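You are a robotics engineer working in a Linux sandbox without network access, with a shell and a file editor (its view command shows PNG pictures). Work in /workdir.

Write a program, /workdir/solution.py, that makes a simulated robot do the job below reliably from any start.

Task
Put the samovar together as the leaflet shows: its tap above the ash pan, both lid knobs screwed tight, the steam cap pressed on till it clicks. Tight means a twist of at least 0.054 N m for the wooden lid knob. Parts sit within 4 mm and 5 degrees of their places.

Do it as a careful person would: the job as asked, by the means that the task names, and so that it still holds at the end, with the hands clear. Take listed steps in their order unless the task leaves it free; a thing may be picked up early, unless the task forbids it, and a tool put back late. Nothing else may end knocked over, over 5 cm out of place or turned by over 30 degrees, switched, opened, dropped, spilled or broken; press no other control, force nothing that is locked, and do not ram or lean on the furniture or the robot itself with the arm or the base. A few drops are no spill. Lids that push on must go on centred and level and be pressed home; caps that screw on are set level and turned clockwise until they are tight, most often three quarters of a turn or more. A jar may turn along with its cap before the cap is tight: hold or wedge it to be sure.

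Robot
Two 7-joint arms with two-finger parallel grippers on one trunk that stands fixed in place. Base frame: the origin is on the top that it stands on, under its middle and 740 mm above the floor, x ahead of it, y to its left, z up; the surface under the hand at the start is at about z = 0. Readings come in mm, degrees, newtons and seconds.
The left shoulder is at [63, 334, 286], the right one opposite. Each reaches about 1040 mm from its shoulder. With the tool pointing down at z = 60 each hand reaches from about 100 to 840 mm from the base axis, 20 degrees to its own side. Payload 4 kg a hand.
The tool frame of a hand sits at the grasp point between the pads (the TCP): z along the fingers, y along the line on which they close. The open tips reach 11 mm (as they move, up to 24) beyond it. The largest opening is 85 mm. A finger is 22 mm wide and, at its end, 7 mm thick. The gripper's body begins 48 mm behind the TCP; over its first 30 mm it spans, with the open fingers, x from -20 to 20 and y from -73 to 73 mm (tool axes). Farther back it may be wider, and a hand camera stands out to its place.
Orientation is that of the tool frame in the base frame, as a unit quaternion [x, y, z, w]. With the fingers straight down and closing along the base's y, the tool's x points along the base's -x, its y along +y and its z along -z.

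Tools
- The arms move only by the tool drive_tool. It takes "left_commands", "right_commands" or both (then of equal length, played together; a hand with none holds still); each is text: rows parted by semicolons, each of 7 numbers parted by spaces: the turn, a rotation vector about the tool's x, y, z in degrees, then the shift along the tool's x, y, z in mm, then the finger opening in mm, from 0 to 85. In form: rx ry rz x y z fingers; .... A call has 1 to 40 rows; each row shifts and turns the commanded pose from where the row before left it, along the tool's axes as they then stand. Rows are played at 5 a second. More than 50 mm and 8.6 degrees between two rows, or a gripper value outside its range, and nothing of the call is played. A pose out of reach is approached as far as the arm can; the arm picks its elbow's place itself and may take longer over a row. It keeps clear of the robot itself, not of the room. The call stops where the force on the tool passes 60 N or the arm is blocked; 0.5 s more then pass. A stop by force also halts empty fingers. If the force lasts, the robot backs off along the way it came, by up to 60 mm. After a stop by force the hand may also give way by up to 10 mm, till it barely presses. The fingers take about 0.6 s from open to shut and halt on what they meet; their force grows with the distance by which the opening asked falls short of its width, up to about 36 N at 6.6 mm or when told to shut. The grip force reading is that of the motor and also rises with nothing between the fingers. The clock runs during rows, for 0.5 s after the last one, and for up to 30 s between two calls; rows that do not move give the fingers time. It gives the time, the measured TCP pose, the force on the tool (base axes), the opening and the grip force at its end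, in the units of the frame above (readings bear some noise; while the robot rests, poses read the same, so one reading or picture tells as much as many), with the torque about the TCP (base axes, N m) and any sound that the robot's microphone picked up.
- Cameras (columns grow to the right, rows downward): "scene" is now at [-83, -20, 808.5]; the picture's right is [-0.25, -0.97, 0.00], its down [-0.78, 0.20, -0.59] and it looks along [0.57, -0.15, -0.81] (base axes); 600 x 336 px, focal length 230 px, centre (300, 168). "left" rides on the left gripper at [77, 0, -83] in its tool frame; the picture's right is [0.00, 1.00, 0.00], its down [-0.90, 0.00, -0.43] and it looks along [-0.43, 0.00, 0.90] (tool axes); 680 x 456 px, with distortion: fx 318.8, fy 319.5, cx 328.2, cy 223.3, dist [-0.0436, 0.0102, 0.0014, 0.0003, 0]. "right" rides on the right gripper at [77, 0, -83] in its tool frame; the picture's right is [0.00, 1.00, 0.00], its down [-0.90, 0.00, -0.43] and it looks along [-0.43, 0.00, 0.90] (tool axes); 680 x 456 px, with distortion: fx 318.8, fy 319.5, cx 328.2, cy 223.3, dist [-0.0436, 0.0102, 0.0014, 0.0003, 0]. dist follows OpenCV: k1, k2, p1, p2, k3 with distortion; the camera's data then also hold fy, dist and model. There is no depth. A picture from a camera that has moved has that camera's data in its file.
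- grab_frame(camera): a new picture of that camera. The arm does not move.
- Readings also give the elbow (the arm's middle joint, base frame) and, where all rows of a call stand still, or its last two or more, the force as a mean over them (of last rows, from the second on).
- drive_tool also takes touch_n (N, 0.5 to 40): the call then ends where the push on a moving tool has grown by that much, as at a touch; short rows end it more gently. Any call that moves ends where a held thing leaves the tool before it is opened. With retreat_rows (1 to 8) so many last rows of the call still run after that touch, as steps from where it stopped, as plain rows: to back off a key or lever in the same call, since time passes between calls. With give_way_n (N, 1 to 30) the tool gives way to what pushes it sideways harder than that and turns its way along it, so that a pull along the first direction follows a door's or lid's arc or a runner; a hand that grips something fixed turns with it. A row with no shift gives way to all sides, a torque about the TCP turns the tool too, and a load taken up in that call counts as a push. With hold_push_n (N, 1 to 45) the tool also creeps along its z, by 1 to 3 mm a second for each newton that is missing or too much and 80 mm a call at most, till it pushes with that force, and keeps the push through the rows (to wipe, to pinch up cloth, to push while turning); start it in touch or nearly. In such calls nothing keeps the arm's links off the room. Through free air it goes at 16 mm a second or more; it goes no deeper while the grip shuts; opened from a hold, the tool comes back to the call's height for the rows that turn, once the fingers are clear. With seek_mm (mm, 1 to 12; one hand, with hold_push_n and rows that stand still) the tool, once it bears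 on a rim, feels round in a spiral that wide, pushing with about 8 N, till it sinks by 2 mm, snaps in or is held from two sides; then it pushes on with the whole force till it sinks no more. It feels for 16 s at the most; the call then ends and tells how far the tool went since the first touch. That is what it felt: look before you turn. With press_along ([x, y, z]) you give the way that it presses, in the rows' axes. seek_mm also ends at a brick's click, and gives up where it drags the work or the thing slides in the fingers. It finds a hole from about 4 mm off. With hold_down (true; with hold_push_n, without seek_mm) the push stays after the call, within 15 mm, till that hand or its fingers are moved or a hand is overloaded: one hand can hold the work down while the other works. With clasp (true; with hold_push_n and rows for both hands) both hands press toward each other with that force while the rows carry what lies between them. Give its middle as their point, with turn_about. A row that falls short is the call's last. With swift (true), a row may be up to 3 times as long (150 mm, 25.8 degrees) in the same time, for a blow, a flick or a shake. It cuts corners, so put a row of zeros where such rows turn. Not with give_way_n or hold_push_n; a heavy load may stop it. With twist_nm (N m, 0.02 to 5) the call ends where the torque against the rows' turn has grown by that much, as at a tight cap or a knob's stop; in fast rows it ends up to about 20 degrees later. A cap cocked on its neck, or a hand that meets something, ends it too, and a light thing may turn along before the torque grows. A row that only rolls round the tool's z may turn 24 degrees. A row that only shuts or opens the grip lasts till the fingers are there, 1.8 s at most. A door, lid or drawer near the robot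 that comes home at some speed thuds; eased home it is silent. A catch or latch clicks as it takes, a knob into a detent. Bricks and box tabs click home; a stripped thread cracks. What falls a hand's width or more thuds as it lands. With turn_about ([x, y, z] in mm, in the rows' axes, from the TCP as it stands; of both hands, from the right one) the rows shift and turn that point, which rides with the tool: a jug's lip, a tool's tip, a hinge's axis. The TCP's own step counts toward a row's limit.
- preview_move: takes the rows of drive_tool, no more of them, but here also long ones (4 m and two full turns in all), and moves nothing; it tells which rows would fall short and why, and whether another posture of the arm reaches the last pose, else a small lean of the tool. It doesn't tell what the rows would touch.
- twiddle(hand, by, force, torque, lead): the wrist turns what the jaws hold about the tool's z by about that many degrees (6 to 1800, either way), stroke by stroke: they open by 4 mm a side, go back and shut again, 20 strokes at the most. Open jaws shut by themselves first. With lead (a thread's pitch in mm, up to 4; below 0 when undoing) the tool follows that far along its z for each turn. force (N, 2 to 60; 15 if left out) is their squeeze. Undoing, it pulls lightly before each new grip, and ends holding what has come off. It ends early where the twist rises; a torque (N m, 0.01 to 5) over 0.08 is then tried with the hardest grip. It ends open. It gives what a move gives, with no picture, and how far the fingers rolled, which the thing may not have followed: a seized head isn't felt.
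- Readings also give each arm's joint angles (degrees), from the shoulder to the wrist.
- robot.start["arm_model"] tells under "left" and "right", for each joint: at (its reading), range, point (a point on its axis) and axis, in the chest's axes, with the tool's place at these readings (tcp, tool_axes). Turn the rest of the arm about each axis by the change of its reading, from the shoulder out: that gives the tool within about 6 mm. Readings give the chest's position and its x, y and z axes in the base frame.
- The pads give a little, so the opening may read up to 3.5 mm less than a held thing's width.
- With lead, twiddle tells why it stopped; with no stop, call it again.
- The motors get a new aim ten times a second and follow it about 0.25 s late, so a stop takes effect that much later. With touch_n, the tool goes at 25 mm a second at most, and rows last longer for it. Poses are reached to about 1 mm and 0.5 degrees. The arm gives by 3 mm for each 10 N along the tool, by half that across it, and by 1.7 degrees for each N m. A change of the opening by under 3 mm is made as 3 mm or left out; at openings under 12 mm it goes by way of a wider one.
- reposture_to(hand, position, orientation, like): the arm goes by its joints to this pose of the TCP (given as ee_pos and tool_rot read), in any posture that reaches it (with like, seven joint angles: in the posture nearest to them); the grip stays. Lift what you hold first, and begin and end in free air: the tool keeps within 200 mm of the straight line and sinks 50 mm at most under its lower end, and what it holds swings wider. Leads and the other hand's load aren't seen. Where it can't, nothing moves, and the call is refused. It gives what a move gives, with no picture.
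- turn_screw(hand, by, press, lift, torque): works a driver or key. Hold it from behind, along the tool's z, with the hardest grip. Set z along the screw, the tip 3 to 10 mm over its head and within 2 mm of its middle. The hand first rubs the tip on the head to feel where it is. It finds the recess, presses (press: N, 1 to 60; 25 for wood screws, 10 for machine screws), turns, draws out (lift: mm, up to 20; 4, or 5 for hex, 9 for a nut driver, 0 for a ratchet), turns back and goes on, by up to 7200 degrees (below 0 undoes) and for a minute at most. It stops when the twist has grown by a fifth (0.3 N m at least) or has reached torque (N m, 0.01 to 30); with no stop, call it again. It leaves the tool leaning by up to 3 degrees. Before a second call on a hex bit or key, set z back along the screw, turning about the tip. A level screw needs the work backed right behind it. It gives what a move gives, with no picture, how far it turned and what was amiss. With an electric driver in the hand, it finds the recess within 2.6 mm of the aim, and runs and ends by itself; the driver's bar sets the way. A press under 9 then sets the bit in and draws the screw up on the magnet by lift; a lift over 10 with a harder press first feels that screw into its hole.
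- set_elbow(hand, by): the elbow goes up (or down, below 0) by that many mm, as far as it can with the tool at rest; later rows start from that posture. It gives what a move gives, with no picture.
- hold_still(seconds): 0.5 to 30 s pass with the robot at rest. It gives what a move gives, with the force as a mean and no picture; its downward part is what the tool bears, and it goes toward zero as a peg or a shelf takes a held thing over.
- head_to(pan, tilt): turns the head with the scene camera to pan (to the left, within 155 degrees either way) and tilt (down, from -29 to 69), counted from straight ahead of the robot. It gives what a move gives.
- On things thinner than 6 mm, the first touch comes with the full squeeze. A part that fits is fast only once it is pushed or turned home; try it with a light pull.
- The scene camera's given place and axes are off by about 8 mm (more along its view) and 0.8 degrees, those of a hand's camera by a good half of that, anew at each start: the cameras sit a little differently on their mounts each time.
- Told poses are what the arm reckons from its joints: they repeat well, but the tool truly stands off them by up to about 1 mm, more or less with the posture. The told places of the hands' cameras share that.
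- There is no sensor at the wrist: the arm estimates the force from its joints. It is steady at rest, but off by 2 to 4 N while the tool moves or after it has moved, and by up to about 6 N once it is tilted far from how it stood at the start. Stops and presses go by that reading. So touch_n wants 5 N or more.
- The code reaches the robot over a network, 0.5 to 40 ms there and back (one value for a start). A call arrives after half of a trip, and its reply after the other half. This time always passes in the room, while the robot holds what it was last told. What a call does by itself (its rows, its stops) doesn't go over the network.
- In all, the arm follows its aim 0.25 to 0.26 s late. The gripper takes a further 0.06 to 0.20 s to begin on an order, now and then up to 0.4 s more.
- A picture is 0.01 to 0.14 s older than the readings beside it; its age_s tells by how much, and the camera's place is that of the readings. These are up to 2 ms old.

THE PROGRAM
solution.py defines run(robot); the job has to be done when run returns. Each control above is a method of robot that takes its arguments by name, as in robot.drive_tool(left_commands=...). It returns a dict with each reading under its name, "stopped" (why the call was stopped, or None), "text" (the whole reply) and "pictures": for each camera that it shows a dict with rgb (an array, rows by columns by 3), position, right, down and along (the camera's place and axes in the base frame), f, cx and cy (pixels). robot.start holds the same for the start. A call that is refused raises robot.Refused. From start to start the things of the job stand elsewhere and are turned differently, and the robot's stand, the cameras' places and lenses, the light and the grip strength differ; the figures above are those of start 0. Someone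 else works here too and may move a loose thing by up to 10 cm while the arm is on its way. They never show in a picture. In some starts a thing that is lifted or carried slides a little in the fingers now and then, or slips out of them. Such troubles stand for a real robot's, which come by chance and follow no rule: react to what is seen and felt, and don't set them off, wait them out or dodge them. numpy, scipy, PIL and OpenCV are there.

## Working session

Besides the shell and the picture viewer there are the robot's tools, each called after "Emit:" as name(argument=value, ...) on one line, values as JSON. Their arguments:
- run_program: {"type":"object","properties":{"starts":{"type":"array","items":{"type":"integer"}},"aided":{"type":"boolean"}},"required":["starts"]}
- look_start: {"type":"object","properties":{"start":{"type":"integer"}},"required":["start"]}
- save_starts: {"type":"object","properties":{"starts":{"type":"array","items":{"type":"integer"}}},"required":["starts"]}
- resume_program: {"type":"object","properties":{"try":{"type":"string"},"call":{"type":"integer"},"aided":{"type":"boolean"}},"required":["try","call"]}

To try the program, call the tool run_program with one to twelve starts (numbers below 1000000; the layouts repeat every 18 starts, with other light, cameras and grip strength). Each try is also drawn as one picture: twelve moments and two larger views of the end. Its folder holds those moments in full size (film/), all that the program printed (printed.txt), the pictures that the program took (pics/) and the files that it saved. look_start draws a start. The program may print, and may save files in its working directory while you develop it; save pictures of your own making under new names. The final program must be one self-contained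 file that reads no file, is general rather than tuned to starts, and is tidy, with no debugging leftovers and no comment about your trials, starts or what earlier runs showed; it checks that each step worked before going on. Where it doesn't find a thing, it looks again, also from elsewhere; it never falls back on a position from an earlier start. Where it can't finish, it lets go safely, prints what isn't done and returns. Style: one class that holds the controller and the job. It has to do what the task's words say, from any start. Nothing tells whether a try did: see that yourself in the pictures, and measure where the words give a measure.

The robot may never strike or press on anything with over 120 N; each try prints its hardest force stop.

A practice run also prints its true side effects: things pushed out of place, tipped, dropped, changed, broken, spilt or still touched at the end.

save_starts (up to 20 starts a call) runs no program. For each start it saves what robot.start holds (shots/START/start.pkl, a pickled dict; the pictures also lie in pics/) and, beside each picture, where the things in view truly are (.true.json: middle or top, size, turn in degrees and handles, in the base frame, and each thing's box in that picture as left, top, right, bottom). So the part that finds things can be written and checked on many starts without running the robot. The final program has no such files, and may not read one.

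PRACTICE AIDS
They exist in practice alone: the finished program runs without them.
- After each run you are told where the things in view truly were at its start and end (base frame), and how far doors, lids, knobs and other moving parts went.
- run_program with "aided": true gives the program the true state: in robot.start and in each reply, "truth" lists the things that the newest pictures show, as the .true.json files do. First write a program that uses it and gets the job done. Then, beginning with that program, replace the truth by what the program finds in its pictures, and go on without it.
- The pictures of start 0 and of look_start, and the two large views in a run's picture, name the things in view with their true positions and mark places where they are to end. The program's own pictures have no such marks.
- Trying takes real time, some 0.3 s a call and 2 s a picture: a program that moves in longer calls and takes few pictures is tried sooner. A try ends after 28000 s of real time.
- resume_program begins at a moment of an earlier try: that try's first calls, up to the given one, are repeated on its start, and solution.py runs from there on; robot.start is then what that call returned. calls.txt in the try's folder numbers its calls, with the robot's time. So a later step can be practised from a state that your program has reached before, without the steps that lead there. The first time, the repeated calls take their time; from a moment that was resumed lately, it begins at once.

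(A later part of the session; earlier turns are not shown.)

```bash
cd /workdir && cat src/e_steps.py src/d_arm.py
```

```text
# ---------------------------------------------------------------- the leaflet's steps

ALL_ROUND = tuple(range(0, 360, 30))
TENTHS = tuple(range(0, 360, 36))
HALVES = (0, 180)


def step(name, base, seat, depth, grips, alike=(0,), **more):
    """A part's seat on its base, how deep it goes in, its grips, and the turns that leave it looking alike.

    It may also have a way in other than downward, a height at which it rests proud until it is fastened, a choice of
    spins at its seat, a firmer push, another aim beyond its seat or short of it, less slack to slide in the fingers,
    another way left at which it may be let go, play on its seat, and a place where one finger nudges it round.
    """
    usual = dict(kind=name, way=-UP, proud=0.0, spins=alike, push=5, beyond=4.5, slack=16, short=depth / 2, play=0,
                 nudges=[])
    return Record(name=name, base=base, seat=np.array(seat), depth=depth, grips=grips, alike=alike, **{**usual, **more})


def varied(record, **changes):
    return Record(**{**vars(record), **changes})


def pinches(at, width, bite, yaws=(0,), leans=(0, -10, 10, -20, 20), roll=0, spare=14, about=(0,), cost=0):
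    """Grips as tool poses in the part's frame, with the finger tips a bite beyond the point that they pinch.

    A part that is held by its middle is a little nearer to the camera's side than its outline suggests.
    """
    return [Record(pose=upright((0, 0, 0), turn) @ pointing_down(at, yaw, lean, roll if yaw < 180 else -roll)
                   @ frame(UP * (bite - finger_reach(width))), width=width, cost=cost + abs(lean) / 4,
                   pinch=frame(UP * (finger_reach(width) - bite), (0, -lean, 0)),
                   bias=frame((0 if any(at[:2]) else 0.7, 0, 0)), lengthwise=False,
                   opening=min(width + spare, 85), release=min(width + spare - 6, 85))
            for turn in about for yaw in yaws for lean in leans]


STEPS = [
    step('ash pan', 'foot', (0, -19.3, 20), 69, way=np.array([0.0, 1.0, 0.0]),
         grips=[*pinches((0, -41, 13), 15.8, 7, [90], (-10, -15, -20)),
                *pinches((0, -41, 13), 15.8, 7, [270], (10, 15, 20))], beyond=-24, slack=10, short=39),
    step('grate', 'foot', (0, 0, 62.5), 21.5, pinches((0, 0, 20), 14, 12), TENTHS),
    step('boiler', 'foot', (0, 0, 72.3), 12, pinches((0, 60.6, 115), 3, 20, HALVES, (0, -10, 10), roll=8, spare=28,
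                                                     about=(0, 45, 135, 180, 225, 315)),
         spins=(1,), beyond=-5, short=7.5, nudges=pinches((0, -120, 28), 8.5, 8, [90], (-10, -20), spare=20)),
    step('tap plug', 'boiler', (0, -95, 28.7), 21.3, pinches((0, 0, 38), 27.8, 7, [90]), HALVES),
    step('flue pipe', 'boiler', (0, 0, 19.7), 13, pinches((0, 0, 138), 41.8, 13), ALL_ROUND),
    step('lid', 'boiler', (0, 0, 118), 43, pinches((0, 0, 16), 49.6, 2.5, range(45, 360, 90), [0]), slack=4,
         short=3.3),
    step('steam cap', 'lid', (0, 44, 12.5), 7, pinches((0, 0, 9), 15.8, 5), ALL_ROUND,
         proud=2.2, spins=(90, 270), push=12, beyond=6.6, slack=9, short=2.4),
    *[step(side + ' knob', 'lid', (x, 0, 12.5), 9, pinches((0, 0, 16), 20.8, 8, leans=[0]), ALL_ROUND,
           kind='knob', proud=4.2, spins=HALVES, push=12, beyond=6.6, slack=12, short=2.4)
      for side, x in (('left', -47), ('right', 47))],
    step('crown', 'flue pipe', (0, 0, 135.8), 14, pinches((0, 0, 36), 76.6, 9), ALL_ROUND),
    step('teapot', 'crown', (0, 0, 33.7), 7, play=0.8,
         grips=[*pinches((55.5, 0, 35), 8, 14, [0], (0, -10, 10)), *pinches((55.5, 0, 35), 8, 14, [180], [0], cost=8)]),
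    step('strainer', 'teapot', (0, 0, 34.3), 31.7, pinches((0, 0, 37), 53.8, 4), ALL_ROUND, play=0.6),
    step('teapot lid', 'strainer', (0, 0, 34.3), 6.3, pinches((0, 0, 24), 13.4, 5.5), ALL_ROUND, slack=8, play=0.8),
]

FOOT = step('foot', 'foot', (0, 0, 0), 0, pinches((0, 39, 83), 5, 14, HALVES, (0, -10, 10), spare=20,
                                                  about=range(0, 360, 45)))


# Where else a part can be pinched: the point, the width there, the yaws and the roll of the closing line,
# and the turns about the part's axis at which the same holds.
SITES = {'ash pan': [((0, -41, 13), 15.8, (90, 270), roll, (0,)) for roll in (0, 90)]
         + [((0, 10, 11), 58.4, (90, 270), 0, (0,))],
         'tap plug': [((0, 0, 42), 5.2, (0,), 0, HALVES), ((0, 0, 38), 27.8, (90,), 0, HALVES),
                      ((0, 0, 19.5), 16.8, (0,), 0, ALL_ROUND)],
         'boiler': [((0, 60, 119), 5, HALVES, 8, ALL_ROUND)],
         'teapot': [((x, 0, 38), width, HALVES, 0, (0,)) for x, width in ((66, 8), (-61, 11))],
         **{kind: [((0, 0, z), width, (0,), 0, ALL_ROUND) for z, width in sites] for kind, sites in {
             'grate': [(20, 14), (2.3, 72.6)], 'flue pipe': [(z, 41.8) for z in (110, 138, 75, 38)],
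             'lid': [(19.5, 49.6)], 'steam cap': [(9.5, 15.8)], 'knob': [(16, 20.8)], 'crown': [(36, 76.6), (7, 49.2)],
             'strainer': [(36.2, 53.8), (15, 44.5)], 'teapot lid': [(24, 13.4), (7, 52)]}.items()}}
SITES['steam cap'].append(((0, 0, 8.7), 17.3, (0,), 90, (0,)))
SITES['knob'].append(((0, 0, 12.8), 25.6, (0,), 90, (0,)))


@lru_cache(maxsize=None)
def all_grips(kind):
    return [varied(grip, cost=rank, bias=np.eye(4)) for rank, (at, width, yaws, roll, about) in enumerate(SITES[kind])
            for grip in pinches(at, width, 6, yaws, range(-165, 181, 15), roll, 12, about)]


def leaves_room(points, grip):
    """Whether a part's points, given in the tool frame, lie where neither the fingers nor the palm go."""
    x, y, z = np.abs(points[:, 0]), np.abs(points[:, 1]), finger_reach(grip.width) - points[:, 2]
    fingers = (x < 11) & (z > 0) & (y > grip.width / 2 + 1.8) & (y < grip.opening / 2 + 15)
    return not (fingers | (z > 40) & (x < 21 + 1.2 * (z - 40)) & (y < 80)).any()


def salvage(step, pose, goal):
    """The step with all grips that a part allows as it rests now, for bringing it to rest like the goal."""
    grips, floor = [], floor_under(step.kind, pose)
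    for grip in all_grips(step.kind):
        tool = pose @ grip.pose
        slant, slope = 180 - tilt_of(tool), abs(tool[2, 1])
        if slant < 70 and slope < 0.75:
            rise = max(0, floor + 1.5 - carry(tool, finger_tips(grip.width) + finger_tips(grip.opening))[:, 2].min())
            held = inverse(pose) @ raised(tool, rise)
            points, up = carry(inverse(held), body_of(step.kind).skin), unit(tool[2, :3] * [1, 0, 1])
            if rise < 7 and leaves_room(points, grip):
                lengthwise = not all(leaves_room(points - up * far, grip) for far in (8, 16, 26, 38))
                grips.append(varied(grip, pose=held, lengthwise=lengthwise,
                                    cost=grip.cost + rise / 2 + slant / 20 + 20 * slope))
    any_spin = tilt_of(goal) < 1 or len(step.alike) > 2
    return varied(step, grips=grips, alike=(0,), spins=ALL_ROUND if any_spin else (0,))


def approach(step, grip, pose):
    """From the grip on a part to where the hand is well clear of it: upward, or along the fingers if need be."""
    tool = pose @ grip.pose
    height = carry(pose, body_of(step.kind).rows[:, :3])[:, 2].max() + 45 - tool[2, 3]
    way = -tool[:3, 2] if grip.lengthwise else unit(UP - tool[:3, 1] * tool[2, 1])
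    return way * max(height, 12 - step.depth * step.way[2])


# ---------------------------------------------------------------- the arms

HANDS = ('right', 'left')
SHOULDER = {'left': np.array([60, 330, 285.8]), 'right': np.array([60, -330, 285.8])}
SENSE = {'left': np.array([-1, 1, 1, 1, 1, 1, 1]), 'right': np.array([1, 1, -1, 1, -1, 1, -1])}
LOWEST = np.array([-175, -126, -175, 2, -175, 12, -175])
HIGHEST = np.array([175, 126, 175, 145, 175, 117, 175])
UPPER_ARM, FOREARM, WRIST_TO_TCP = 420.8, 314.4, 309.5
CAMERA = np.array([77.0, 0.0, -83.0])
POSTS = np.vstack([lathe([(0, 0), (radius, 0), (radius, top), (0, top)], (x, y, 0)).rows[::12, :3] for x, y, radius, top
                   in ((0, 0, 45, 130), (-110, 0, 30, 800), (60, 330, 55, 220), (60, -330, 55, 220))])


def pointing_down(at, yaw, lean=0.0, roll=0.0):
    """A tool pose with the fingers down, leant about their closing line and rolled across it."""
    return upright(at, yaw) @ frame(turn=(roll, 0, 0)) @ frame(turn=(0, 180 + lean, 0))


def heading_of(pose):
    """The yaw of a tool that points down."""
    return np.degrees(np.arctan2(-pose[0, 1], pose[1, 1]))


def joint_angles(hand, pose):
    """The angles that reach the pose with the elbow high, and their least distance from a limit."""
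    shoulder, wrist = SHOULDER[hand], carry(pose, -WRIST_TO_TCP * UP)
    span = np.linalg.norm(wrist - shoulder)
    if not 200 < span < UPPER_ARM + FOREARM - 4:
        return None, -1.0
    line = (wrist - shoulder) / span
    along = (UPPER_ARM ** 2 - FOREARM ** 2 + span ** 2) / (2 * span)
    upward, swing = unit(UP - line * line[2]), np.radians(np.arange(-40, 41, 5))[:, None]
    outward = np.cos(swing) * upward + np.sin(swing) * np.cross(line, upward)
    upper = unit(along * line + np.sqrt(UPPER_ARM ** 2 - along ** 2) * outward)
    back = upper[:, :2] @ line[:2] < 0
    first = np.c_[np.arctan2(upper[:, 1], upper[:, 0]) + np.pi * back, np.arccos(upper[:, 2]) * (1 - 2 * back)]
    turn = Rotation.from_euler('ZY', first)
    lower = turn.inv().apply(unit(wrist - shoulder - UPPER_ARM * upper))
    second = np.c_[np.arctan2(lower[:, 1], lower[:, 0]), np.arccos(lower[:, 2])]
    rest = (turn * Rotation.from_euler('ZY', second)).inv().as_matrix() @ (pose[:3, :3] * [-1, -1, 1])
    third = np.c_[np.arctan2(rest[:, 1, 2], rest[:, 0, 2]), np.arccos(np.clip(rest[:, 2, 2], -1, 1)),
                  np.arctan2(rest[:, 2, 1], -rest[:, 2, 0])]
    angles = wrap(np.degrees(np.c_[first, second, third]) * SENSE[hand])
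    margins = np.minimum(angles - LOWEST, HIGHEST - angles).min(1)
    best = np.argmax(np.minimum(margins, 15) - np.degrees(np.abs(swing[:, 0])) / 10)
    return angles[best], margins[best]


def arm_at(hand, angles):
    """The tool's pose at these angles, and points along the middle of the arm's links."""
    angles = np.asarray(angles, float) * SENSE[hand]
    pose, joints = frame(SHOULDER[hand]), [SHOULDER[hand]]
    for turns, length in zip(np.split(angles, [2, 4]), (UPPER_ARM, FOREARM, WRIST_TO_TCP)):
        pose[:3, :3] = pose[:3, :3] @ Rotation.from_euler('ZYZ'[:len(turns)], turns, degrees=True).as_matrix()
        pose[:3, 3] += pose[:3, 2] * length
        joints.append(pose[:3, 3].copy())
    joints[-1] = carry(pose, -170 * UP)
    return pose @ upright((0, 0, 0), 180), np.vstack([spaced(a, b, 40) for a, b in zip(joints, joints[1:])])


def room_over(floor, pose, opening):
    """How much room the hand's body has over a floor, up to 15 mm; none if its fingers point up or reach into it."""
    if tilt_of(pose) < 105 or carry(pose, finger_tips(opening))[:, 2].min() < floor + 0.5:
        return 0
    skin = hand_body(round(opening)).skin[::3]
    return min(15, (skin @ pose[2, :3])[skin[:, 2] < -40].min() + pose[2, 3] - floor - 4)


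def looking_at(point, distance, yaw, lean):
    """The tool pose that shows the point in the open part of the hand camera's picture."""
    pose = pointing_down((0, 0, 0), yaw, lean)
    sight = np.array([-np.sin(np.radians(17.5)), 0, np.cos(np.radians(17.5))])
    return moved(pose, point - carry(pose, CAMERA + distance * sight))


def higher_postures(hand, angles):
    """The posture and ever higher ones: straight up while that is in reach, then drawn back at the shoulder."""
    postures = [np.array(angles)]
    for _ in range(8):
        higher, margin = joint_angles(hand, raised(arm_at(hand, postures[-1])[0], 60))
        if margin < 3 or np.abs(higher - postures[-1]).max() > 45:
            higher = np.clip(postures[-1] + [0, -7, 0, 0, 0, 7, 0], LOWEST + 2, HIGHEST - 2)
        postures.append(higher)
    return [tuple(posture.tolist()) for posture in postures]


def postures_between(start, end):
    return np.linspace(start, end, int(np.abs(np.subtract(start, end)) @ [4, 4, 3, 3, 2, 2, 1] / 6) + 2)


def wrist_first_or_last(start, end):
    """Stops between two postures that leave a long turn of the last joint to a quicker move of its own."""
    change = np.subtract(end, start)
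    spare = np.sign(change[6]) * (abs(change[6]) - np.abs(change[:6]).max())
    if spare * np.sign(change[6]) < 30:
        return [[]]
    return [[(*start[:6], start[6] + spare)], [(*end[:6], end[6] - spare)], []]
```

```bash
cd /workdir && cat src/b_models.py; cat dev.py; cat x6.py
```

```text
# ---------------------------------------------------------------- the kit
# Each part stands on z = 0 of its own frame; in the finished samovar all frames are turned alike,
# with the tap and the ash pan's front towards -y and the teapot's spout towards -x.

BOARD = 8.0


def foot_shapes():
    ball = [(0, 0), (5, 0), (9, 5), (9, 10), (6, 14), (0, 14)]
    return [block((-61, 61), (-61, 61), (14, 20)), block((-42, 42), (-42, 42), (44, 48)),
            block((-30.5, 30.5), (30, 42), (20, 44), crease=0),
            lathe([(30, 48), (41, 48), (41, 80), (41.8, 81), (41.8, 82.3), (40.5, 83.6), (38.7, 83.6), (37.4, 82.3),
                   (37.4, 62), (30, 62)]),
            *[block((side * 30.5, side * 42), (-42, 42), (20, 44)) for side in (-1, 1)],
            *[lathe(ball, (x, y, 0), crease=0) for x in (-51, 51) for y in (-51, 51)]]


def pan_shapes():
    handle = [(0, 0), (4, 0), (4, 6.5), (7.9, 10.4), (7.9, 18.3), (4, 21.4), (0, 21.4)]
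    return [block((-29.2, 29.2), (-22.7, 46), (0, 22), crease=0.1), block((-34.6, 34.6), (-25.4, -22.7), (0, 25.4)),
            lathe(handle, (0, -25.4, 13), (0, -1, 0), crease=0)]


def grate_shapes():
    slot = [(12.1, -1.9), (30, -1.9), (30, 1.9), (12.1, 1.9)]
    return [lathe([(0, 0), (36.3, 0), (36.3, 4.6), (3.8, 4.6), (3.8, 11), (7, 14), (7, 25.7), (6, 26.7), (0, 26.7)]),
            *[marking(slot, upright((0, 0, 4.6), yaw)) for yaw in range(0, 360, 36)]]


def boiler_shapes():
    shapes = [lathe([(43, 0), (46, 0), (46, 16), (54, 25), (61.5, 40), (64.4, 60), (65, 80), (64, 100), (60.5, 125),
                     (57.5, 125), (61, 100), (62, 70), (58, 42), (46.5, 17), (24.5, 17), (24.5, 29.5), (22, 29.5),
                     (22, 12), (43, 12)]),
              lathe([(0, 24.5), (9.8, 24.5), (9.8, 50), (6.8, 50), (6.8, 28), (0, 28)], (0, -95, 0)),
              *rod((0, -57, 38.4, 4.9), (0, -86, 38.4, 4.9)),
              *rod((0, -104, 36.7, 4), (0, -113.5, 34.8, 4), (0, -116.5, 29.5, 4), (0, -116.5, 12, 3.1))]
    for side in (-1, 1):
        grip = [(0, -15), (5, -15), (6, -9), (6, 9), (5, 15), (0, 15)]
        shapes.append(lathe(grip, (side * 88.7, 0, 105.3), (0, 1, 0), crease=0))
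        for y in (-20.4, 20.4):
            shapes += rod((side * 60, y, 99, 2.1), (side * 84, y, 105.3, 2.1), (side * 88.7, 0.8 * y, 105.3, 2.1))
    return shapes


def plug_shapes():
    key = [(4.8, 28), (13.9, 38), (10, 47.7), (0, 54), (-10, 47.7), (-13.9, 38), (-4.8, 28)]
    return [lathe([(0, 0), (5.9, 0), (5.9, 21.3), (8.4, 21.3), (8.4, 24), (4.1, 24), (4.1, 28), (0, 28)]),
            prism(key, -2.6, 2.6, frame(turn=(90, 0, 0)))]


def lid_shapes():
    return [lathe([(54, 0), (56.5, 0), (56.5, 6), (61.3, 6), (61.3, 9.1), (57, 12.5), (24.8, 12.5), (24.8, 18.6),
                   (21.7, 18.6), (21.7, 9), (54, 9)]),
            lathe([(0, 12), (4.7, 12), (4.7, 19), (0, 19)], (0, 44, 0)),
            *[lathe([(0, 12), (2.6, 12), (2.6, 21), (0, 21)], (x, 0, 0)) for x in (-47, 47)]]


def teapot_shapes():
    return [lathe([(0, 0), (32, 0), (32, 7), (38, 15), (42.5, 25), (44.3, 35), (43.5, 45), (40.2, 51), (36.2, 56),
                   (28, 62.5), (26.5, 65.6), (24.3, 65.6), (24.3, 62), (39, 45), (39, 22), (27, 5), (0, 5)],
                  crease=0.15),
            *rod((36, 0, 52, 4), (61, 0, 54.4, 4), (69, 0, 47.2, 4), (68.7, 0, 32.5, 4), (62.8, 0, 25.3, 4),
                 (40, 0, 21.2, 4)),
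            *rod((-41, 0, 26, 7.5), (-56.5, 0, 29.9, 6), (-60.4, 0, 40, 5.2), (-63.5, 0, 51.2, 4.4),
                 (-72.8, 0, 60.2, 3.8))]


def turned(*profile, crease=0.3):
    return lambda: [lathe(profile, crease=crease)]


SHAPES = {
    'foot': foot_shapes, 'ash pan': pan_shapes, 'grate': grate_shapes, 'boiler': boiler_shapes, 'tap plug': plug_shapes,
    'lid': lid_shapes, 'teapot': teapot_shapes,
    'flue pipe': turned((18.4, 0), (20.9, 0), (20.9, 13), (26, 13), (26, 17), (20.9, 17), (20.9, 149.8),
                        (18.4, 149.8)),
    'steam cap': turned((0, 0), (7.9, 0), (7.9, 13.2), (3.3, 17.3), (0, 17.3), crease=0),
    'knob': turned((0, 0), (7.2, 0), (10.4, 10), (10.4, 21.5), (6.8, 25.6), (0, 25.6), crease=0),
    'crown': turned((22, 0), (24.6, 0), (24.6, 14.4), (38.3, 31), (38.3, 40.7), (35.7, 40.7), (35.7, 33.7),
                    (27, 33.7), (18.5, 14), (22, 14)),
    'strainer': turned((0, 0), (18.5, 0), (21, 3.7), (22.8, 31.7), (26.9, 31.7), (26.9, 40.6), (20.8, 40.6),
                       (18, 3), (0, 3)),
    'teapot lid': turned((0, 0), (18.5, 0), (18.5, 6.3), (26, 6.3), (26, 7.6), (18.8, 12.4), (4.5, 16.5), (4.5, 18.5),
                         (6.7, 21), (6.7, 26.8), (3.8, 29.5), (0, 29.5), crease=0),
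}

# How a part can come to rest when it falls over or leans on another: its spin about its axis and that axis's tilt.
Rest = namedtuple('Rest', 'spin tilt')
STANDS = Rest(0, 0)
FALLEN = {'ash pan': [(-90, 90), (-3, 90), (183, 90), (-90, 177)], 'grate': [(0, 144)],
          'boiler': [(24, 66), (156, 66), (-33, 69), (-147, 69), (-51, 82), (-129, 82), (54, 112), (126, 112)],
          'tap plug': [(0, 78), (90, 100)], 'flue pipe': [(0, 92)], 'steam cap': [(0, 90), (0, 141)],
          'knob': [(0, 90), (0, 57), (0, 124)], 'crown': [(0, 66), (0, 180)], 'strainer': [(0, 78), (0, 180)],
          'teapot': [(spin, 68) for spin in (57, -57, 90, -90, 129, -129)], 'teapot lid': [(0, 135)],
          'lid': [(0, 13), (0, 28)]}
# Tilts from which a part, when let go, tips on to its base or its side by itself.
TIPPING = {'grate': (40, 60), 'teapot lid': (40, 60), 'crown': (85,)}


def finger_reach(opening):
    """How far the finger tips stand beyond the TCP."""
    return 24 - 57.2 + np.sqrt(57.2 ** 2 - (opening / 2 - 6) ** 2)


def finger_tips(opening):
    """The outer corners of the fingers' ends, in the tool frame."""
    return list(product((-11, 11), (-opening / 2 - 7, opening / 2 + 7), [finger_reach(opening)]))


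def hand_shapes(opening):
    """The gripper with its camera, in the tool frame."""
    side_on = frame(turn=np.ones(3) * 120 / np.sqrt(3))
    tip, pad = finger_reach(opening), opening / 2
    knuckle = (62 + 0.07 * opening, -68 - 0.28 * opening)

    def link(a, b, half_width):
        a, b = np.array(a), np.array(b)
        along = 7 * unit(b - a)
        across = along[::-1] * [-1, 1]
        corners = [a - along - across, b + along - across, b + along + across, a - along + across]
        return prism(corners, -half_width, half_width, side_on)

    shapes = [prism([(-43, -80), (43, -80), (22, -48), (-22, -48)], -20, 20, side_on),
              lathe([(0, -160), (43, -160), (43, -90), (25, -80), (0, -80)]),
              block((-56, -35), (-22, 22), (-128, -80)), block((40, 84), (-15, 15), (-128, -104)),
              prism([(-45, -30), (45, -30), (45, -3), (-45, -3)], -18, 18,
                    frame((77, 0, -83), (0, -25.5, 0)) @ side_on)]
    for side in (-1, 1):
        shapes += [block((-11, 11), (side * pad, side * (pad + 7)), (tip - 38, tip)),
                   block((-8.5, 8.5), (side * (pad + 7), side * (pad + 13.5)), (tip - 45, tip - 6)),
                   link((side * (pad + 9), tip - 46), (side * (pad + 26), tip - 52), 13.5),
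                   link((side * 13, -84), (side * (pad + 9), tip - 47), 19),
                   link((side * (pad + 26), tip - 52), (side * knuckle[0], knuckle[1]), 13.5)]
    return shapes


@lru_cache(maxsize=None)
def body_of(kind):
    return solid(SHAPES[kind]())


@lru_cache(maxsize=None)
def marks_of(kind):
    """What tells a round part's yaw: all of it but its turned main shape; None if it has no such marks."""
    return solid(SHAPES[kind]()[1:]) if kind in ('grate', 'boiler', 'lid', 'teapot') else None


@lru_cache(maxsize=None)
def resting(kind, rest):
    """The pose in which a part stands, or lies tipped towards +x, on z = 0 at the origin."""
    if rest == STANDS:
        return np.eye(4)
    pose = turned_by(frame(turn=(0, rest.tilt, 0)), rest.spin)
    points = carry(pose, body_of(kind).rows[:, :3])
    low, high = points.min(0), points.max(0)
    return moved(pose, -np.r_[(low + high)[:2] / 2, low[2]])


def rests_of(kind):
    return [STANDS, *[Rest(*angles) for angles in FALLEN.get(kind, [])]]


def rest_at(kind, pose):
    """The way of resting that a pose is nearest to."""
    return max(rests_of(kind), key=lambda rest: resting(kind, rest)[2, :3] @ pose[2, :3])


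def floor_under(kind, pose):
    """The level of the table or board on which a part rests, or over which it is."""
    return min(carry(pose, body_of(kind).rows[:, :3])[:, 2].min(), BOARD)


@lru_cache(maxsize=12)
def hand_body(opening):
    return solid(hand_shapes(opening))


# ================================================================ practice only
import pickle, base64, time
np.set_printoptions(precision=1, suppress=True, linewidth=200)
TRUE = {'samovar foot': 'foot', 'fire grate': 'grate', 'samovar boiler': 'boiler', 'flue pipe': 'flue pipe', 'boiler lid': 'lid',
        'teapot crown': 'crown', 'porcelain teapot': 'teapot', 'tea strainer': 'strainer', 'teapot lid': 'teapot lid', 'ash pan': 'ash pan',
        'tap plug': 'tap plug', 'wooden lid knob': 'knob', 'steam cap': 'steam cap', 'samovar leaflet': 'leaflet'}
OFFSET = {'boiler': (0, -27.7), 'teapot': (-0.3, 0)}
def true_pose(t):
    kind = TRUE[t['name']]
    return upright([*t['centre'][:2], t['foot_top_z'][0]], t['yaw']) @ frame([*-np.array(OFFSET.get(kind, (0, 0))), 0])
class Spy:
    def __init__(s, robot, n=0): s.r, s.n, s.start, s.Refused, s.truth, s.log = robot, n, robot.start, robot.Refused, [], []; s.wall = {}; s.cpu = []; s.c0 = time.process_time(); s.owner = None
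    def __getattr__(s, k):
        def call(**kw):
            s.n += 1; t0 = time.time(); s.cpu.append(time.process_time() - s.c0)
            try: r = getattr(s.r, k)(**kw)
            except s.Refused as e:
                s.n -= 1; s.owner.say('REFUSED', k, str(e)[:150]); raise
            s.wall[k] = s.wall.get(k, 0) + time.time() - t0; s.c0 = time.process_time()
            if r.get('truth'): s.truth = r['truth']
            s.log.append('%d %s %s -> %s' % (s.n, k, str(kw)[:260], r['text'][:1600] if k != 'grab_frame' else ''))
            heard = re.findall(r'heard:.*', r['text'])
            if heard or k == 'twiddle' and r['stopped'] or k == 'reposture_to' and r['stopped']: s.owner.say('EVENT', k, heard, str(r['stopped'])[:70], re.findall(r'rolled: \S+', r['text']))
            return r
        return call
class Dev(SamovarAssembler):
    loud = False
    def __init__(s, robot):
        super().__init__(Spy(robot)); s.robot.owner = s; s.shots = []; s.lines = []; s.ctx = ''
    def say(s, *a):
        line = ' '.join(str(x) for x in (s.robot.n, *a)); s.lines.append(line)
        if s.loud: print(line)
    def err(s, part, pose):
        ts = [t for t in s.robot.truth if TRUE.get(t['name']) == part.kind]
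        if not ts: return ''
        t = min(ts, key=lambda t: np.linalg.norm(true_pose(t)[:3, 3] - pose[:3, 3]))
        if t['tilt'] > 6 or tilt_of(pose) > 6: return 'cerr %s t%d/%.0f' % (carry(pose, (part.body.rows[:, :3].min(0) + part.body.rows[:, :3].max(0)) / 2) - t['centre'], t['tilt'], tilt_of(pose))
        return 'err %s %s t%d' % ((pose - true_pose(t))[:3, 3], '' if part.kind not in ('foot', 'ash pan', 'boiler', 'lid', 'tap plug', 'teapot') else '%.1f' % wrap(yaw_of(pose) - t['yaw']), t['tilt'])
    def measure(s, part, views, leeway, reach):
        import sys
        found = super().measure(part, views, leeway, reach)
        if not found.sure and found.seen and s.robot.truth:
            ts = [true_pose(t) for t in s.robot.truth if TRUE.get(t['name']) == part.kind and t['tilt'] < 4]
            if any(distance(t, found.pose) < 3 for t in ts) and sys._getframe(1).f_code.co_name != 'confirm': s.say('FALSE ALARM')
        s.say(sys._getframe(1).f_code.co_name, part.name, '%.2f/%d' % (found.score, found.seen), (found.pose - part.pose)[:3, 3], 'y%.1f t%.1f' % (wrap(yaw_of(found.pose) - yaw_of(part.pose)), tilt_of(found.pose)), s.err(part, found.pose))
        return found
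    def see_load(s, view):
        before = s.held.shown; found = super().see_load(view); h = s.held; c = inverse(view.tool @ h.grip.pinch) @ found.pose @ inverse(before) @ h.grip.pinch
        s.say(' load', h.part.name, '%.2f/%.2f/%d' % (found.score, h.score, found.seen), 'w%.1f' % s.state[h.hand + '_width'], c[:3, 3], turn_of(c), 'ADOPT' * (h.shown is not before), s.err(h.part, h.part.pose), 'stop' * bool(s.state['stopped']), 'lag', ((s.aim[h.hand] - view.tool) @ h.pose)[:3, 3])
        return found
    def examine(s, part):
        r0 = rest_at(part.kind, part.pose).tilt; best = super().examine(part)
        s.say('examine', part.name, 'was', r0, 'now', rest_at(part.kind, best.pose).tilt, '%.2f/%d' % (best.score, best.seen), 'tilt %.0f' % tilt_of(best.pose), 'floor %.1f' % carry(best.pose, part.body.rows[:, :3])[:, 2].min(), 'lost' * part.lost, s.err(part, best.pose))
        return best
    def set_down(s, spot):
        part = s.held.part; hand = s.held.hand; super().set_down(spot); s.look(hand); s.say(' down', part.name, 'tilt %.0f' % tilt_of(spot), s.err(part, spot))
    def take(s, plan):
        step = plan.step
        s.say('PLAN', step.name, 't%.0f' % s.state['time_s'], plan.hand, 'gc', plan.grip.cost, 'turn', plan.turn, 'spin', plan.spin, 'cost %.1f' % plan.cost)
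        super().take(plan); h = s.held
        s.say(' grip', 'w%.1f' % h.width, 'F', s.state[h.hand + '_grip_force'], '%.2f' % h.score, (h.pose - inverse(h.grip.pose))[:3, 3], s.err(h.part, s.tool(h.hand) @ h.pose))
    def insert(s, step, spin):
        n = len(s.shots); h = s.held; seat = s.seat_of(step, spin); s.say(' lag', ((s.aim[h.hand] - s.tool(h.hand)) @ h.pose)[:3, 3]); r = super().insert(step, spin)
        s.say(' in', s.held.part.name, 'pecks', (len(s.shots) - n) // 2, (s.held.part.pose - seat)[:3, 3], 'F', s.state[s.held.hand + '_ft_force']); return r
    def search(s, parts, views, bar=1.0):
        super().search(parts, views, bar)
        s.say('search', len(views), 't%.0f' % s.state['time_s'], 'missing', [p.name for p in parts if p.lost], [(p.name, p.pose[:3, 3].round().tolist()) for p in parts if not p.lost and len(parts) < 4])
    def survey(s):
        super().survey(); s.say('mounts', {h: m.change.round(1).tolist() for h, m in s.mounts.items()}, 'leaflet', len(s.leaflet))
    def find_front(s):
        super().find_front(); s.say('front', s.foot.pose[:3, 3], '%.1f' % yaw_of(s.foot.pose), s.err(s.foot, s.foot.pose))
    def persist(s, name, action):
        def logged():
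            try: action()
            except Setback as e:
                s.say('SETBACK', name, e); raise
            finally: s.dump()
        s.mark(); super().persist(name, logged)
    def twists(s):
        T = {TRUE.get(t['name']): t['yaw'] for t in s.robot.truth}
        return ' '.join('%s %.1f/%s' % (st.name, s.twist(st, s.parts[st.name].pose), '%.0f' % wrap(T[st.kind] - T['foot'], 360 / len(st.alike)) if st.kind in T and 'foot' in T else '?') for st in STEPS if st.kind in ('boiler', 'tap plug', 'lid', 'teapot') and s.parts[st.name].seated)
    def review(s):
        super().review(); s.say('REVIEW t%.0f' % s.state['time_s'], s.twists())
    def turn_back(s, step):
        s.say('TURN', step.name, '%.1f' % s.twist(step, s.parts[step.name].pose)); r = super().turn_back(step); s.say(' turned', r); return r
    def screw_tight(s, hand):
        n = s.robot.n; super().screw_tight(hand); s.say(' screwed', (s.robot.n - n - 1) // 2, 'strokes')
    def look(s, hand):
        n = s.robot.n + 1
        s.shots.append(dict(n=n, hand=hand, tool=s.tool(hand), w=s.state[hand + '_width'], mount=s.mounts[hand].change.copy(),
                            poses={k: None if p.lost else p.pose for k, p in s.parts.items()}, seated=[k for k, p in s.parts.items() if p.seated], joined=[k for k, p in s.parts.items() if p.joined], held=s.held and s.held.part.name, inhand=s.held and s.held.pose))
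        try: v = super().look(hand)
        finally: s.shots[-1]['truth'] = s.robot.truth
        s.last = v; v.n = n
        return v
    def mark(s):
        pickle.dump(dict(n=s.robot.n, aim=s.aim, opening=s.opening, mounts={h: vars(m) for h, m in s.mounts.items()}, leaflet=s.leaflet.astype(np.float32), front=s.front_known,
                         parts={k: {a: b for a, b in vars(p).items() if a not in ('body', 'marks')} for k, p in s.parts.items()}, undone=s.undone), open('state%03d.pkl' % s.robot.n, 'wb'))
    def restore(s):
        d = pickle.loads(base64.b64decode(STATE)); s.robot.n = d['n']; s.opening = d['opening']; s.leaflet = d['leaflet']; s.front_known = d['front']; s.started = True
        for h, m in d['mounts'].items(): vars(s.mounts[h]).update(m)
        for k, p in d['parts'].items(): vars(s.parts[k]).update(p)
        s.state = s.robot.r.start; s.aim = d['aim']; s.undone = d['undone']
        for st in STEPS:
            if s.parts[st.name].joined: s.join(st)
    def dump(s):
        pickle.dump(s.shots, open('shots.pkl', 'wb')); open('log.txt', 'w').write('\n'.join(s.robot.log)); open('lines.txt', 'w').write('\n'.join(s.lines))
def run(robot):
    d = Dev(robot)
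    try:
        if STATE: d.restore()
        experiment(d)
    except Exception:
        import traceback; print(re.sub(r"\n    .*", "", traceback.format_exc())[-900:])
    finally:
        d.say('end t%.0f' % d.state['time_s'], 'wall', {k: round(v) for k, v in d.robot.wall.items()}, 'cpu', round(sum(d.robot.cpu)), 'MB', __import__('resource').getrusage(0).ru_maxrss // 1024); d.dump()
def experiment(d): d.run()
```

```bash
cd /workdir && cat x9.py; ls runs | head -100 | tr '\n' ' '; cat runs/025_start*/printed.txt 2>/dev/null | grep -v truly | head -70 | cut -c1-170
```

```text
ROLES = {0: [502.0, -192.0], 1: [378.0, 84.0], 2: [464.0, -176.0], 3: [493.0, -167.0], 4: [514.0, -176.0], 5: [474.0, -192.0], 6: [474.0, -153.0], 7: [472.0, -209.0], 8: [496.0, -201.0], 9: [484.0, -212.0], 10: [516.0, -187.0], 11: [505.0, -216.0]}
def TT(d, name): return next((t for t in d.robot.truth if t['name'] == name), None)
def snap(d, h):
    live = TT(d, 'samovar boiler'); d.robot.grab_frame(camera=h); f, b = TT(d, 'samovar foot'), TT(d, 'samovar boiler')
    if f: d.F = np.array([*f['centre'][:2], f['yaw']])
    if b: d.B = np.array([*b['centre'], b['yaw'], b['tilt']]); d.bt = b
    return d.F.copy(), d.B.copy(), live == b
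def boiler_trials(d, role):
    rng = np.random.default_rng(role)
    for st in STEPS[:2 * (role % 2)]: d.persist(st.name, partial(d.put_on, st))
    if not d.front_known: d.find_front()
    step, part = STEPS[2], d.parts['boiler']
    plan = d.plan(step, part.pose, d.goal_of(step), d.lead_of(step)); h, grip = plan.hand, plan.grip
    d.take(plan); d.lift(); d.bring(step, 0); inhand = d.held.pose; d.held = None
    F, B, _ = snap(d, h); off = np.r_[d.foot.pose[:2, 3], yaw_of(d.foot.pose)] - F; t0 = d.state['time_s']
    def axis(F, yaw): return upright((*(F + off)[:2], part.level), yaw + off[2])
    def jolt(a, b): return np.abs(a[0] - b[0]).max() > 2 or b[1][4] > 2 and a[1][4] < 2
    conds = [(m, y) for m in ('touch', 'settle', 'press', 'drop') for y in (0, 3.5, 7.5)]; queue = []; first = True
    while d.state['time_s'] < t0 + 430:
        if not queue: queue = [conds[i] for i in rng.permutation(len(conds))]
        mode, yaw = queue.pop(); yaw *= rng.choice([-1, 1])
        a = snap(d, h); seat = axis(a[0], a[0][2] + yaw)
        d.glide(h, raised(seat, 13 if first else 4) @ inverse(inhand), 4); first = False
        lag = ((d.aim[h] - d.tool(h)) @ inhand)[:3, 3] * [1, 1, 0]; end = moved(seat, lag) @ inverse(inhand)
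        if mode == 'drop': d.glide(h, raised(end, 2.5), 1.5, touch_n=5)
        else:
            d.glide(h, raised(end, -4.5), 1.5, touch_n=5)
            if mode != 'touch': d.glide(h, raised(d.aim[h], -2 if mode == 'settle' else -5), 1.5)
        Fz = d.state[h + '_ft_force']; b = snap(d, h); d.jaws(h, 25); c = snap(d, h)
        ok = c[1][4] <= 1 and c[1][2] <= 136
        if c[1][2] < 120 or c[1][4] > 25: d.say('TRIAL', mode, yaw, 'THROWN', b[:2], c[:2]); return
        if ok: d.glide(h, axis(c[0], c[1][3]) @ grip.pose, 5)
        d.jaws(h, 0); e = snap(d, h)
        if ok and not jolt(c, e) and e[1][2] <= 137: inhand = inverse(d.tool(h)) @ axis(e[0], e[1][3]); d.glide(h, raised(d.aim[h], 4), 2); g = snap(d, h)
        else:
            d.glide(h, raised(d.aim[h], 17), 4); g = snap(d, h); first = True
            if g[1][2] < 120 or d.state[h + '_width'] < 2: d.say('TRIAL', mode, yaw, 'LOST', b[:2], c[:2], e[:2], g[:2]); return
            P = true_pose(d.bt); P[2, 3] = g[1][2] - 62.7; inhand = inverse(d.tool(h)) @ moved(P, (*off[:2], 0))
        d.say('TRIAL', mode, yaw, 'rel %d' % wrap(b[1][3] - b[0][2]), 'z%d t%d' % (b[1][2], b[1][4]), 'F', np.array(Fz), 'jolts', ''.join(k for k, u, v in (('D', a, b), ('O', b, c), ('S', c, e), ('U', e, g)) if jolt(u, v)) or '-',
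              'ok' * int(ok), 'dF', c[0] - b[0], 'B', c[1], 'live', c[2])
def yaws(d, h):
    d.robot.grab_frame(camera=h); T = {t['name']: t for t in d.robot.truth}
    k = min([t for t in d.robot.truth if 'knob' in t['name']], key=lambda t: np.linalg.norm(t['centre'] - d.tool(h)[:3, 3]))
    return 'L%d B%d' % tuple(wrap(T[n]['yaw'] - d.F[2]) if n in T else 99 for n in ('boiler lid', 'samovar boiler')) + ' K%d' % wrap(k['yaw'] - T['boiler lid']['yaw']), k['centre'], T['boiler lid']['centre']
def stroke(d, h, middle, v, sense=1):
    kind, span, a, b = v; d.opening[h] = 29
    d.glide(h, turned_by(middle, -sense * span / 2))
    if kind == 'tw':
        d.state = d.robot.twiddle(hand=h, by=sense * span, force=a, torque=b, lead=1.0); d.aim[h] = d.tool(h)
        return d.state['stopped'], re.findall(r'rolled: (\S+)', d.state['text'])
    d.jaws(h, 0); t = d.tool(h); rows = int(round(span / a))
    stopped = d.drive(h, [frame(turn=UP * sense * span / rows)] * rows, **(dict(twist_nm=b) if sense > 0 else {}))
    info = '%.0f F%s T%.2f %s' % (turn_of(inverse(t) @ d.tool(h))[2], np.array(d.state[h + '_ft_force']), d.state[h + '_wrist_torque'][2], str(stopped)[:40] * bool(stopped))
    d.jaws(h, 29); return stopped, info
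VARIANTS = [('tw', 90, 15, 0.1), ('tw', 60, 6, 0.075), ('man', 90, 8, 0.08), ('man', 120, 15, 0.08), ('tw', 60, 15, 0.075), ('man', 60, 5, 0.08)]
def knob_trials(d, role):
    d.find_front(); d.F = np.array([0, 0, round(yaw_of(d.foot.pose))]); todo = [VARIANTS[role % 6], VARIANTS[(role + 2) % 4]]
    def screw(h):
        v = todo.pop(0); middle = d.aim[h]; d.say('KNOB', v, *yaws(d, h)); turned = 0
        def until_tight(v, middle, turned):
            stops = 0
            for count in range(40):
                stopped, info = stroke(d, h, raised(middle, -min(turned, 1440) / 450), v); turned += v[1] * (not stopped)
                d.say(' STROKE', 't%.0f' % d.state['time_s'], info, *yaws(d, h), 'STOP' * bool(stopped)); stops = stops + 1 if stopped else 0
                if stops == 2: return
        until_tight(v, middle, 0)
        k = role
        while not todo and d.state['time_s'] < 560:
            k += 1; v = VARIANTS[k % 6]; d.opening[h] = 29
            stroke(d, h, raised(middle, -3.2), ('man', 50 + 11 * (k % 5), 8, 0), -1); d.say('AGAIN', v, *yaws(d, h)); until_tight(v, middle, 1440)
        d.glide(h, raised(middle, -3))
    d.screw_tight = screw
    for st in STEPS:
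        if st.kind in ('boiler', 'flue pipe', 'lid', 'knob'): d.persist(st.name, partial(d.put_on, st))
def experiment(d):
    d.survey(); role = min(ROLES, key=lambda k: np.linalg.norm(d.foot.pose[:2, 3] - ROLES[k]))
    (boiler_trials if role < 6 else knob_trials)(d, role)
002_start1 004_start0 005_start0 006_start0 007_start0 008_start0 008_start10 008_start11 008_start16 008_start2 008_start21 008_start23 008_start35 008_start41 008_start5 008_start6 008_start8 009_start0 010_start0 010_start2 010_start6 010_start8 011_start0 011_start2 011_start5 011_start6 011_start8 012_start8 013_start0 013_start2 013_start5 013_start6 013_start8 014_start0 014_start10 014_start11 014_start16 014_start2 014_start21 014_start23 014_start35 014_start41 014_start5 014_start6 014_start8 015_start100 015_start101 015_start102 015_start103 015_start104 015_start105 015_start106 015_start107 015_start108 015_start109 015_start110 015_start113 016_start120 016_start121 016_start122 016_start123 016_start124 016_start125 016_start126 016_start127 016_start128 016_start129 016_start130 016_start131 017_start109 017_start120 017_start121 017_start122 017_start123 017_start124 017_start125 017_start126 017_start127 017_start128 017_start129 017_start130 018_start132 018_start133 018_start134 018_start135 018_start136 018_start137 018_start138 018_start139 018_start140 018_start141 018_start142 018_start149 019_start142 020_start142 021_start142 022_start142 023_start142 024_start150 024_start151 Setback with the flue pipe: it slipped out of the fingers.
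Traceback (most recent call last):
  File "solution.py", line 1975, in run
  File "solution.py", line 2058, in experiment
  File "solution.py", line 2055, in knob_trials
  File "solution.py", line 1941, in persist
  File "solution.py", line 1823, in persist
  File "solution.py", line 1937, in logged
  File "solution.py", line 1752, in put_on
  File "solution.py", line 1713, in stand_up
<run_path>.DeadEnd: the flue pipe has fallen where no hand can take it

Setback with the right knob: it is not where it was.
Setback with the grate: it stands a little differently than was thought.
```

```bash
cd /workdir && cat src/a_geom.py | sed -n 1,120p; cat ed.py fin.py lg.py pv.py
```

```text
"""Assemble the samovar: find each part by its 3-D edge model, carry it, seat it, check it."""
import re
from collections import namedtuple
from contextlib import suppress
from functools import lru_cache, partial
from itertools import accumulate, combinations, islice, product
from types import SimpleNamespace as Record

import cv2
import numpy as np
from scipy.ndimage import binary_erosion
from scipy.spatial import cKDTree
from scipy.spatial.transform import Rotation

UP = np.array([0.0, 0.0, 1.0])


# ---------------------------------------------------------------- poses (4 x 4, mm and degrees)

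def unit(v):
    return v / np.maximum(np.linalg.norm(v, axis=-1, keepdims=True), 1e-9)


def wrap(angle, period=360):
    return (angle + period / 2) % period - period / 2


def frame(at=(0, 0, 0), turn=(0, 0, 0)):
    """The pose at a point, turned by a rotation vector."""
    pose = np.eye(4)
    pose[:3, :3] = Rotation.from_rotvec(np.radians(turn)).as_matrix()
    pose[:3, 3] = at
    return pose


def upright(at, yaw):
    return frame(at, (0, 0, yaw))


def inverse(pose):
    return np.linalg.inv(pose)


def carry(pose, points):
    return np.asarray(points, float) @ pose[:3, :3].T + pose[:3, 3]


def turn_of(pose):
    return Rotation.from_matrix(pose[:3, :3]).as_rotvec(degrees=True)


def yaw_of(pose):
    return np.degrees(np.arctan2(pose[1, 0] - pose[0, 1], pose[0, 0] + pose[1, 1]))


def tilt_of(pose):
    return np.degrees(np.arccos(np.clip(pose[2, 2], -1, 1)))


def moved(pose, shift=(0, 0, 0), turn=(0, 0, 0)):
    """The pose shifted along, and turned in place about, the axes of the outer frame."""
    out = frame(turn=turn) @ pose
    out[:3, 3] = pose[:3, 3] + shift
    return out


def raised(pose, height):
    return moved(pose, UP * height)


def turned_by(pose, yaw):
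    """The pose turned about its own z."""
    return pose @ upright((0, 0, 0), yaw)


def distance(a, b):
    return np.linalg.norm((a - b)[:3, 3])


def bearing(start, end):
    return np.degrees(np.arctan2(end[1] - start[1], end[0] - start[0]))


def aimed(at, axis):
    """A pose at a point whose z runs along the axis."""
    axis = unit(np.asarray(axis, float))
    hinge = np.cross(UP, axis)
    angle = np.degrees(np.arctan2(np.linalg.norm(hinge), axis[2]))
    return frame(at, unit(hinge + [1e-7, 0, 0]) * angle)


# ---------------------------------------------------------------- shapes
# A shape lists samples of its edges (point, tangent, the normals of the two faces that meet there,
# and how plainly the edge shows when it is no outline) and can tell which points lie inside it.

def spaced(a, b, step=2.0):
    count = max(1, int(round(np.linalg.norm(b - a) / step)))
    return a + (b - a) * ((np.arange(count) + 0.5) / count)[:, None]


def edge_rows(points, tangent, first, second, crease):
    rows = np.empty((len(points), 13))
    rows[:, 0:3], rows[:, 3:6], rows[:, 6:9], rows[:, 9:12], rows[:, 12] = points, tangent, first, second, crease
    return rows


def area_test(outline):
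    """A test for points lying within a plane outline."""
    low = outline.min(0) - 1
    size = ((outline.max(0) + 1 - low) * 4).astype(int)
    mask = np.zeros(size[::-1] + 1, np.uint8)
    cv2.fillPoly(mask, [np.round((outline - low) * 4).astype(np.int32)], 1)
    return lambda u, v: mask[np.clip(np.round((v - low[1]) * 4), 0, size[1]).astype(int),
                             np.clip(np.round((u - low[0]) * 4), 0, size[0]).astype(int)] > 0


def placed(rows, inside, pose):
    rows = rows.copy()
    rows[:, :12] = (rows[:, :12].reshape(-1, 3) @ pose[:3, :3].T).reshape(-1, 12)
    rows[:, :3] += pose[:3, 3]
def sub(f,a,b,n=1):
    f={'G':'src/a_geom.py','M':'src/b_models.py','V':'src/c_vision.py','W':'src/c_wsearch.py','A':'src/d_arm.py','S':'src/e_steps.py','J':'src/f_job.py','D':'dev.py'}.get(f,f)
    s=open(f).read(); assert s.count(a)>=1,('missing',a); assert n==0 or s.count(a)==1,('many',a); open(f,'w').write(s.replace(a,b))
def method(name,new,f='src/f_job.py'):
    """replace a whole method (or function) by name"""
    import re
    s=open(f).read(); m=re.search(r'^( *)def %s\(.*?\n(?=\n*(?:\1(?:def |# -|@)|def |class |# -|[A-Z_]+ = )|\Z)'%name,s,re.S|re.M); assert m,name
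    open(f,'w').write(s[:m.start()]+new.lstrip('\n')+s[m.end():])
"""final offsets: python fin.py RUNPREFIX   (each part vs its base / vs the foot; last truth seen)"""
from off import *
import sys
for run in sorted(glob.glob('runs/%s*'%sys.argv[1])):
    try: shots=pickle.load(open(run+'/shots.pkl','rb'))
    except Exception: print(run[5:],'no shots'); continue
    last={}; knobs=[]
    for s in shots:
        for t in s['truth']:
            k=TRUE.get(t['name'])
            if k and k!='knob': last[k]=t
    if 'foot' not in last: continue
    P={k:true_pose(t) for k,t in last.items()}; nominal={'foot':P['foot']}; out=[]
    for st in STEPS:
        nominal[st.name]=nominal[st.base]@frame(st.seat)
        if st.name not in P: continue
        a=inverse(P[st.base]@frame(st.seat))@P[st.name]; b=inverse(nominal[st.name])@P[st.name]
        round_base=st.base in ('flue pipe','crown','strainer')
        y='' if st.alike is ALL_ROUND or st.name=='grate' else ' y%.0f'%wrap(yaw_of(b),360/len(st.alike))
        out.append('%s %.1f/%.1f%s%s'%(st.name.split()[-1][:4] if st.name!='teapot lid' else 'tlid',np.linalg.norm(a[:3,3]),np.linalg.norm(b[:3,3]),y,' T%d'%last[st.name]['tilt'] if last[st.name]['tilt']>1 else ''))
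    print(run[9:],'|'.join(out))
"""lg.py RUN FROM TO : compact call log"""
import re,sys,numpy as np
np.set_printoptions(precision=1,suppress=True,linewidth=200)
txt=open(f'runs/{sys.argv[1]}/log.txt').read(); hand='right'
for m in re.finditer(r'^(\d+) (\w+) (\{.*?) -> (.*?)(?=^\d+ \w+ \{|\Z)',txt,re.S|re.M):
    n=int(m[1]); h=re.search(r"'(left|right)",m[3]); hand=h[1] if h else hand
    if not int(sys.argv[2])<=n<=int(sys.argv[3]) or m[2]=='grab_frame': continue
    g=lambda k:(re.search(hand+'_'+k+r': (.*)',m[4]) or [0,''])[1]
    rest=' '.join(l for l in m[4].split('\n') if l and not re.match(r'(left_|right_|time_s|chest|head)',l))
    a=re.search(r"position': (\[.*?\])",m[3]); a=np.array(eval(a[1])) if a else m[3][20:66] if m[2]=='drive_tool' else ''
    print(n,m[2][:5],a,(re.search(r'time_s: (\S+)',m[4]) or [0,''])[1],g('ee_pos'),'F',g('ft_force'),'T',g('wrist_torque'),'w',g('width'),rest[:200])
"""pv.py RUN FROM TO [scale] : pictures of a final-file run by call number"""
import sys,glob,cv2,numpy as np,dat
def pics(run):
    ns=[int(l.split()[0]) for l in open(f'runs/{run}/calls.txt') if 'grab_frame' in l]
    fs=sorted([f for f in glob.glob(f'runs/{run}/pics/*.png') if not f.split('/')[-1].startswith('000_') and 'scene' not in f],key=lambda f:int(f.split('/')[-1].split('_')[0]))
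    return dict(zip(ns,fs))
if __name__=='__main__':
    k=float(sys.argv[4]) if len(sys.argv)>4 else .5; ims=[]
    for n,f in pics(sys.argv[1]).items():
        if int(sys.argv[2])<=n<=int(sys.argv[3]):
            im=cv2.resize(cv2.imread(f)[::-1,::-1],None,fx=k,fy=k,interpolation=cv2.INTER_AREA); cv2.putText(im,str(n),(2,14),0,.5,(0,0,255),2); ims.append(im)
    cv2.imwrite('pics/a.png',dat.tile(ims,1400))
```

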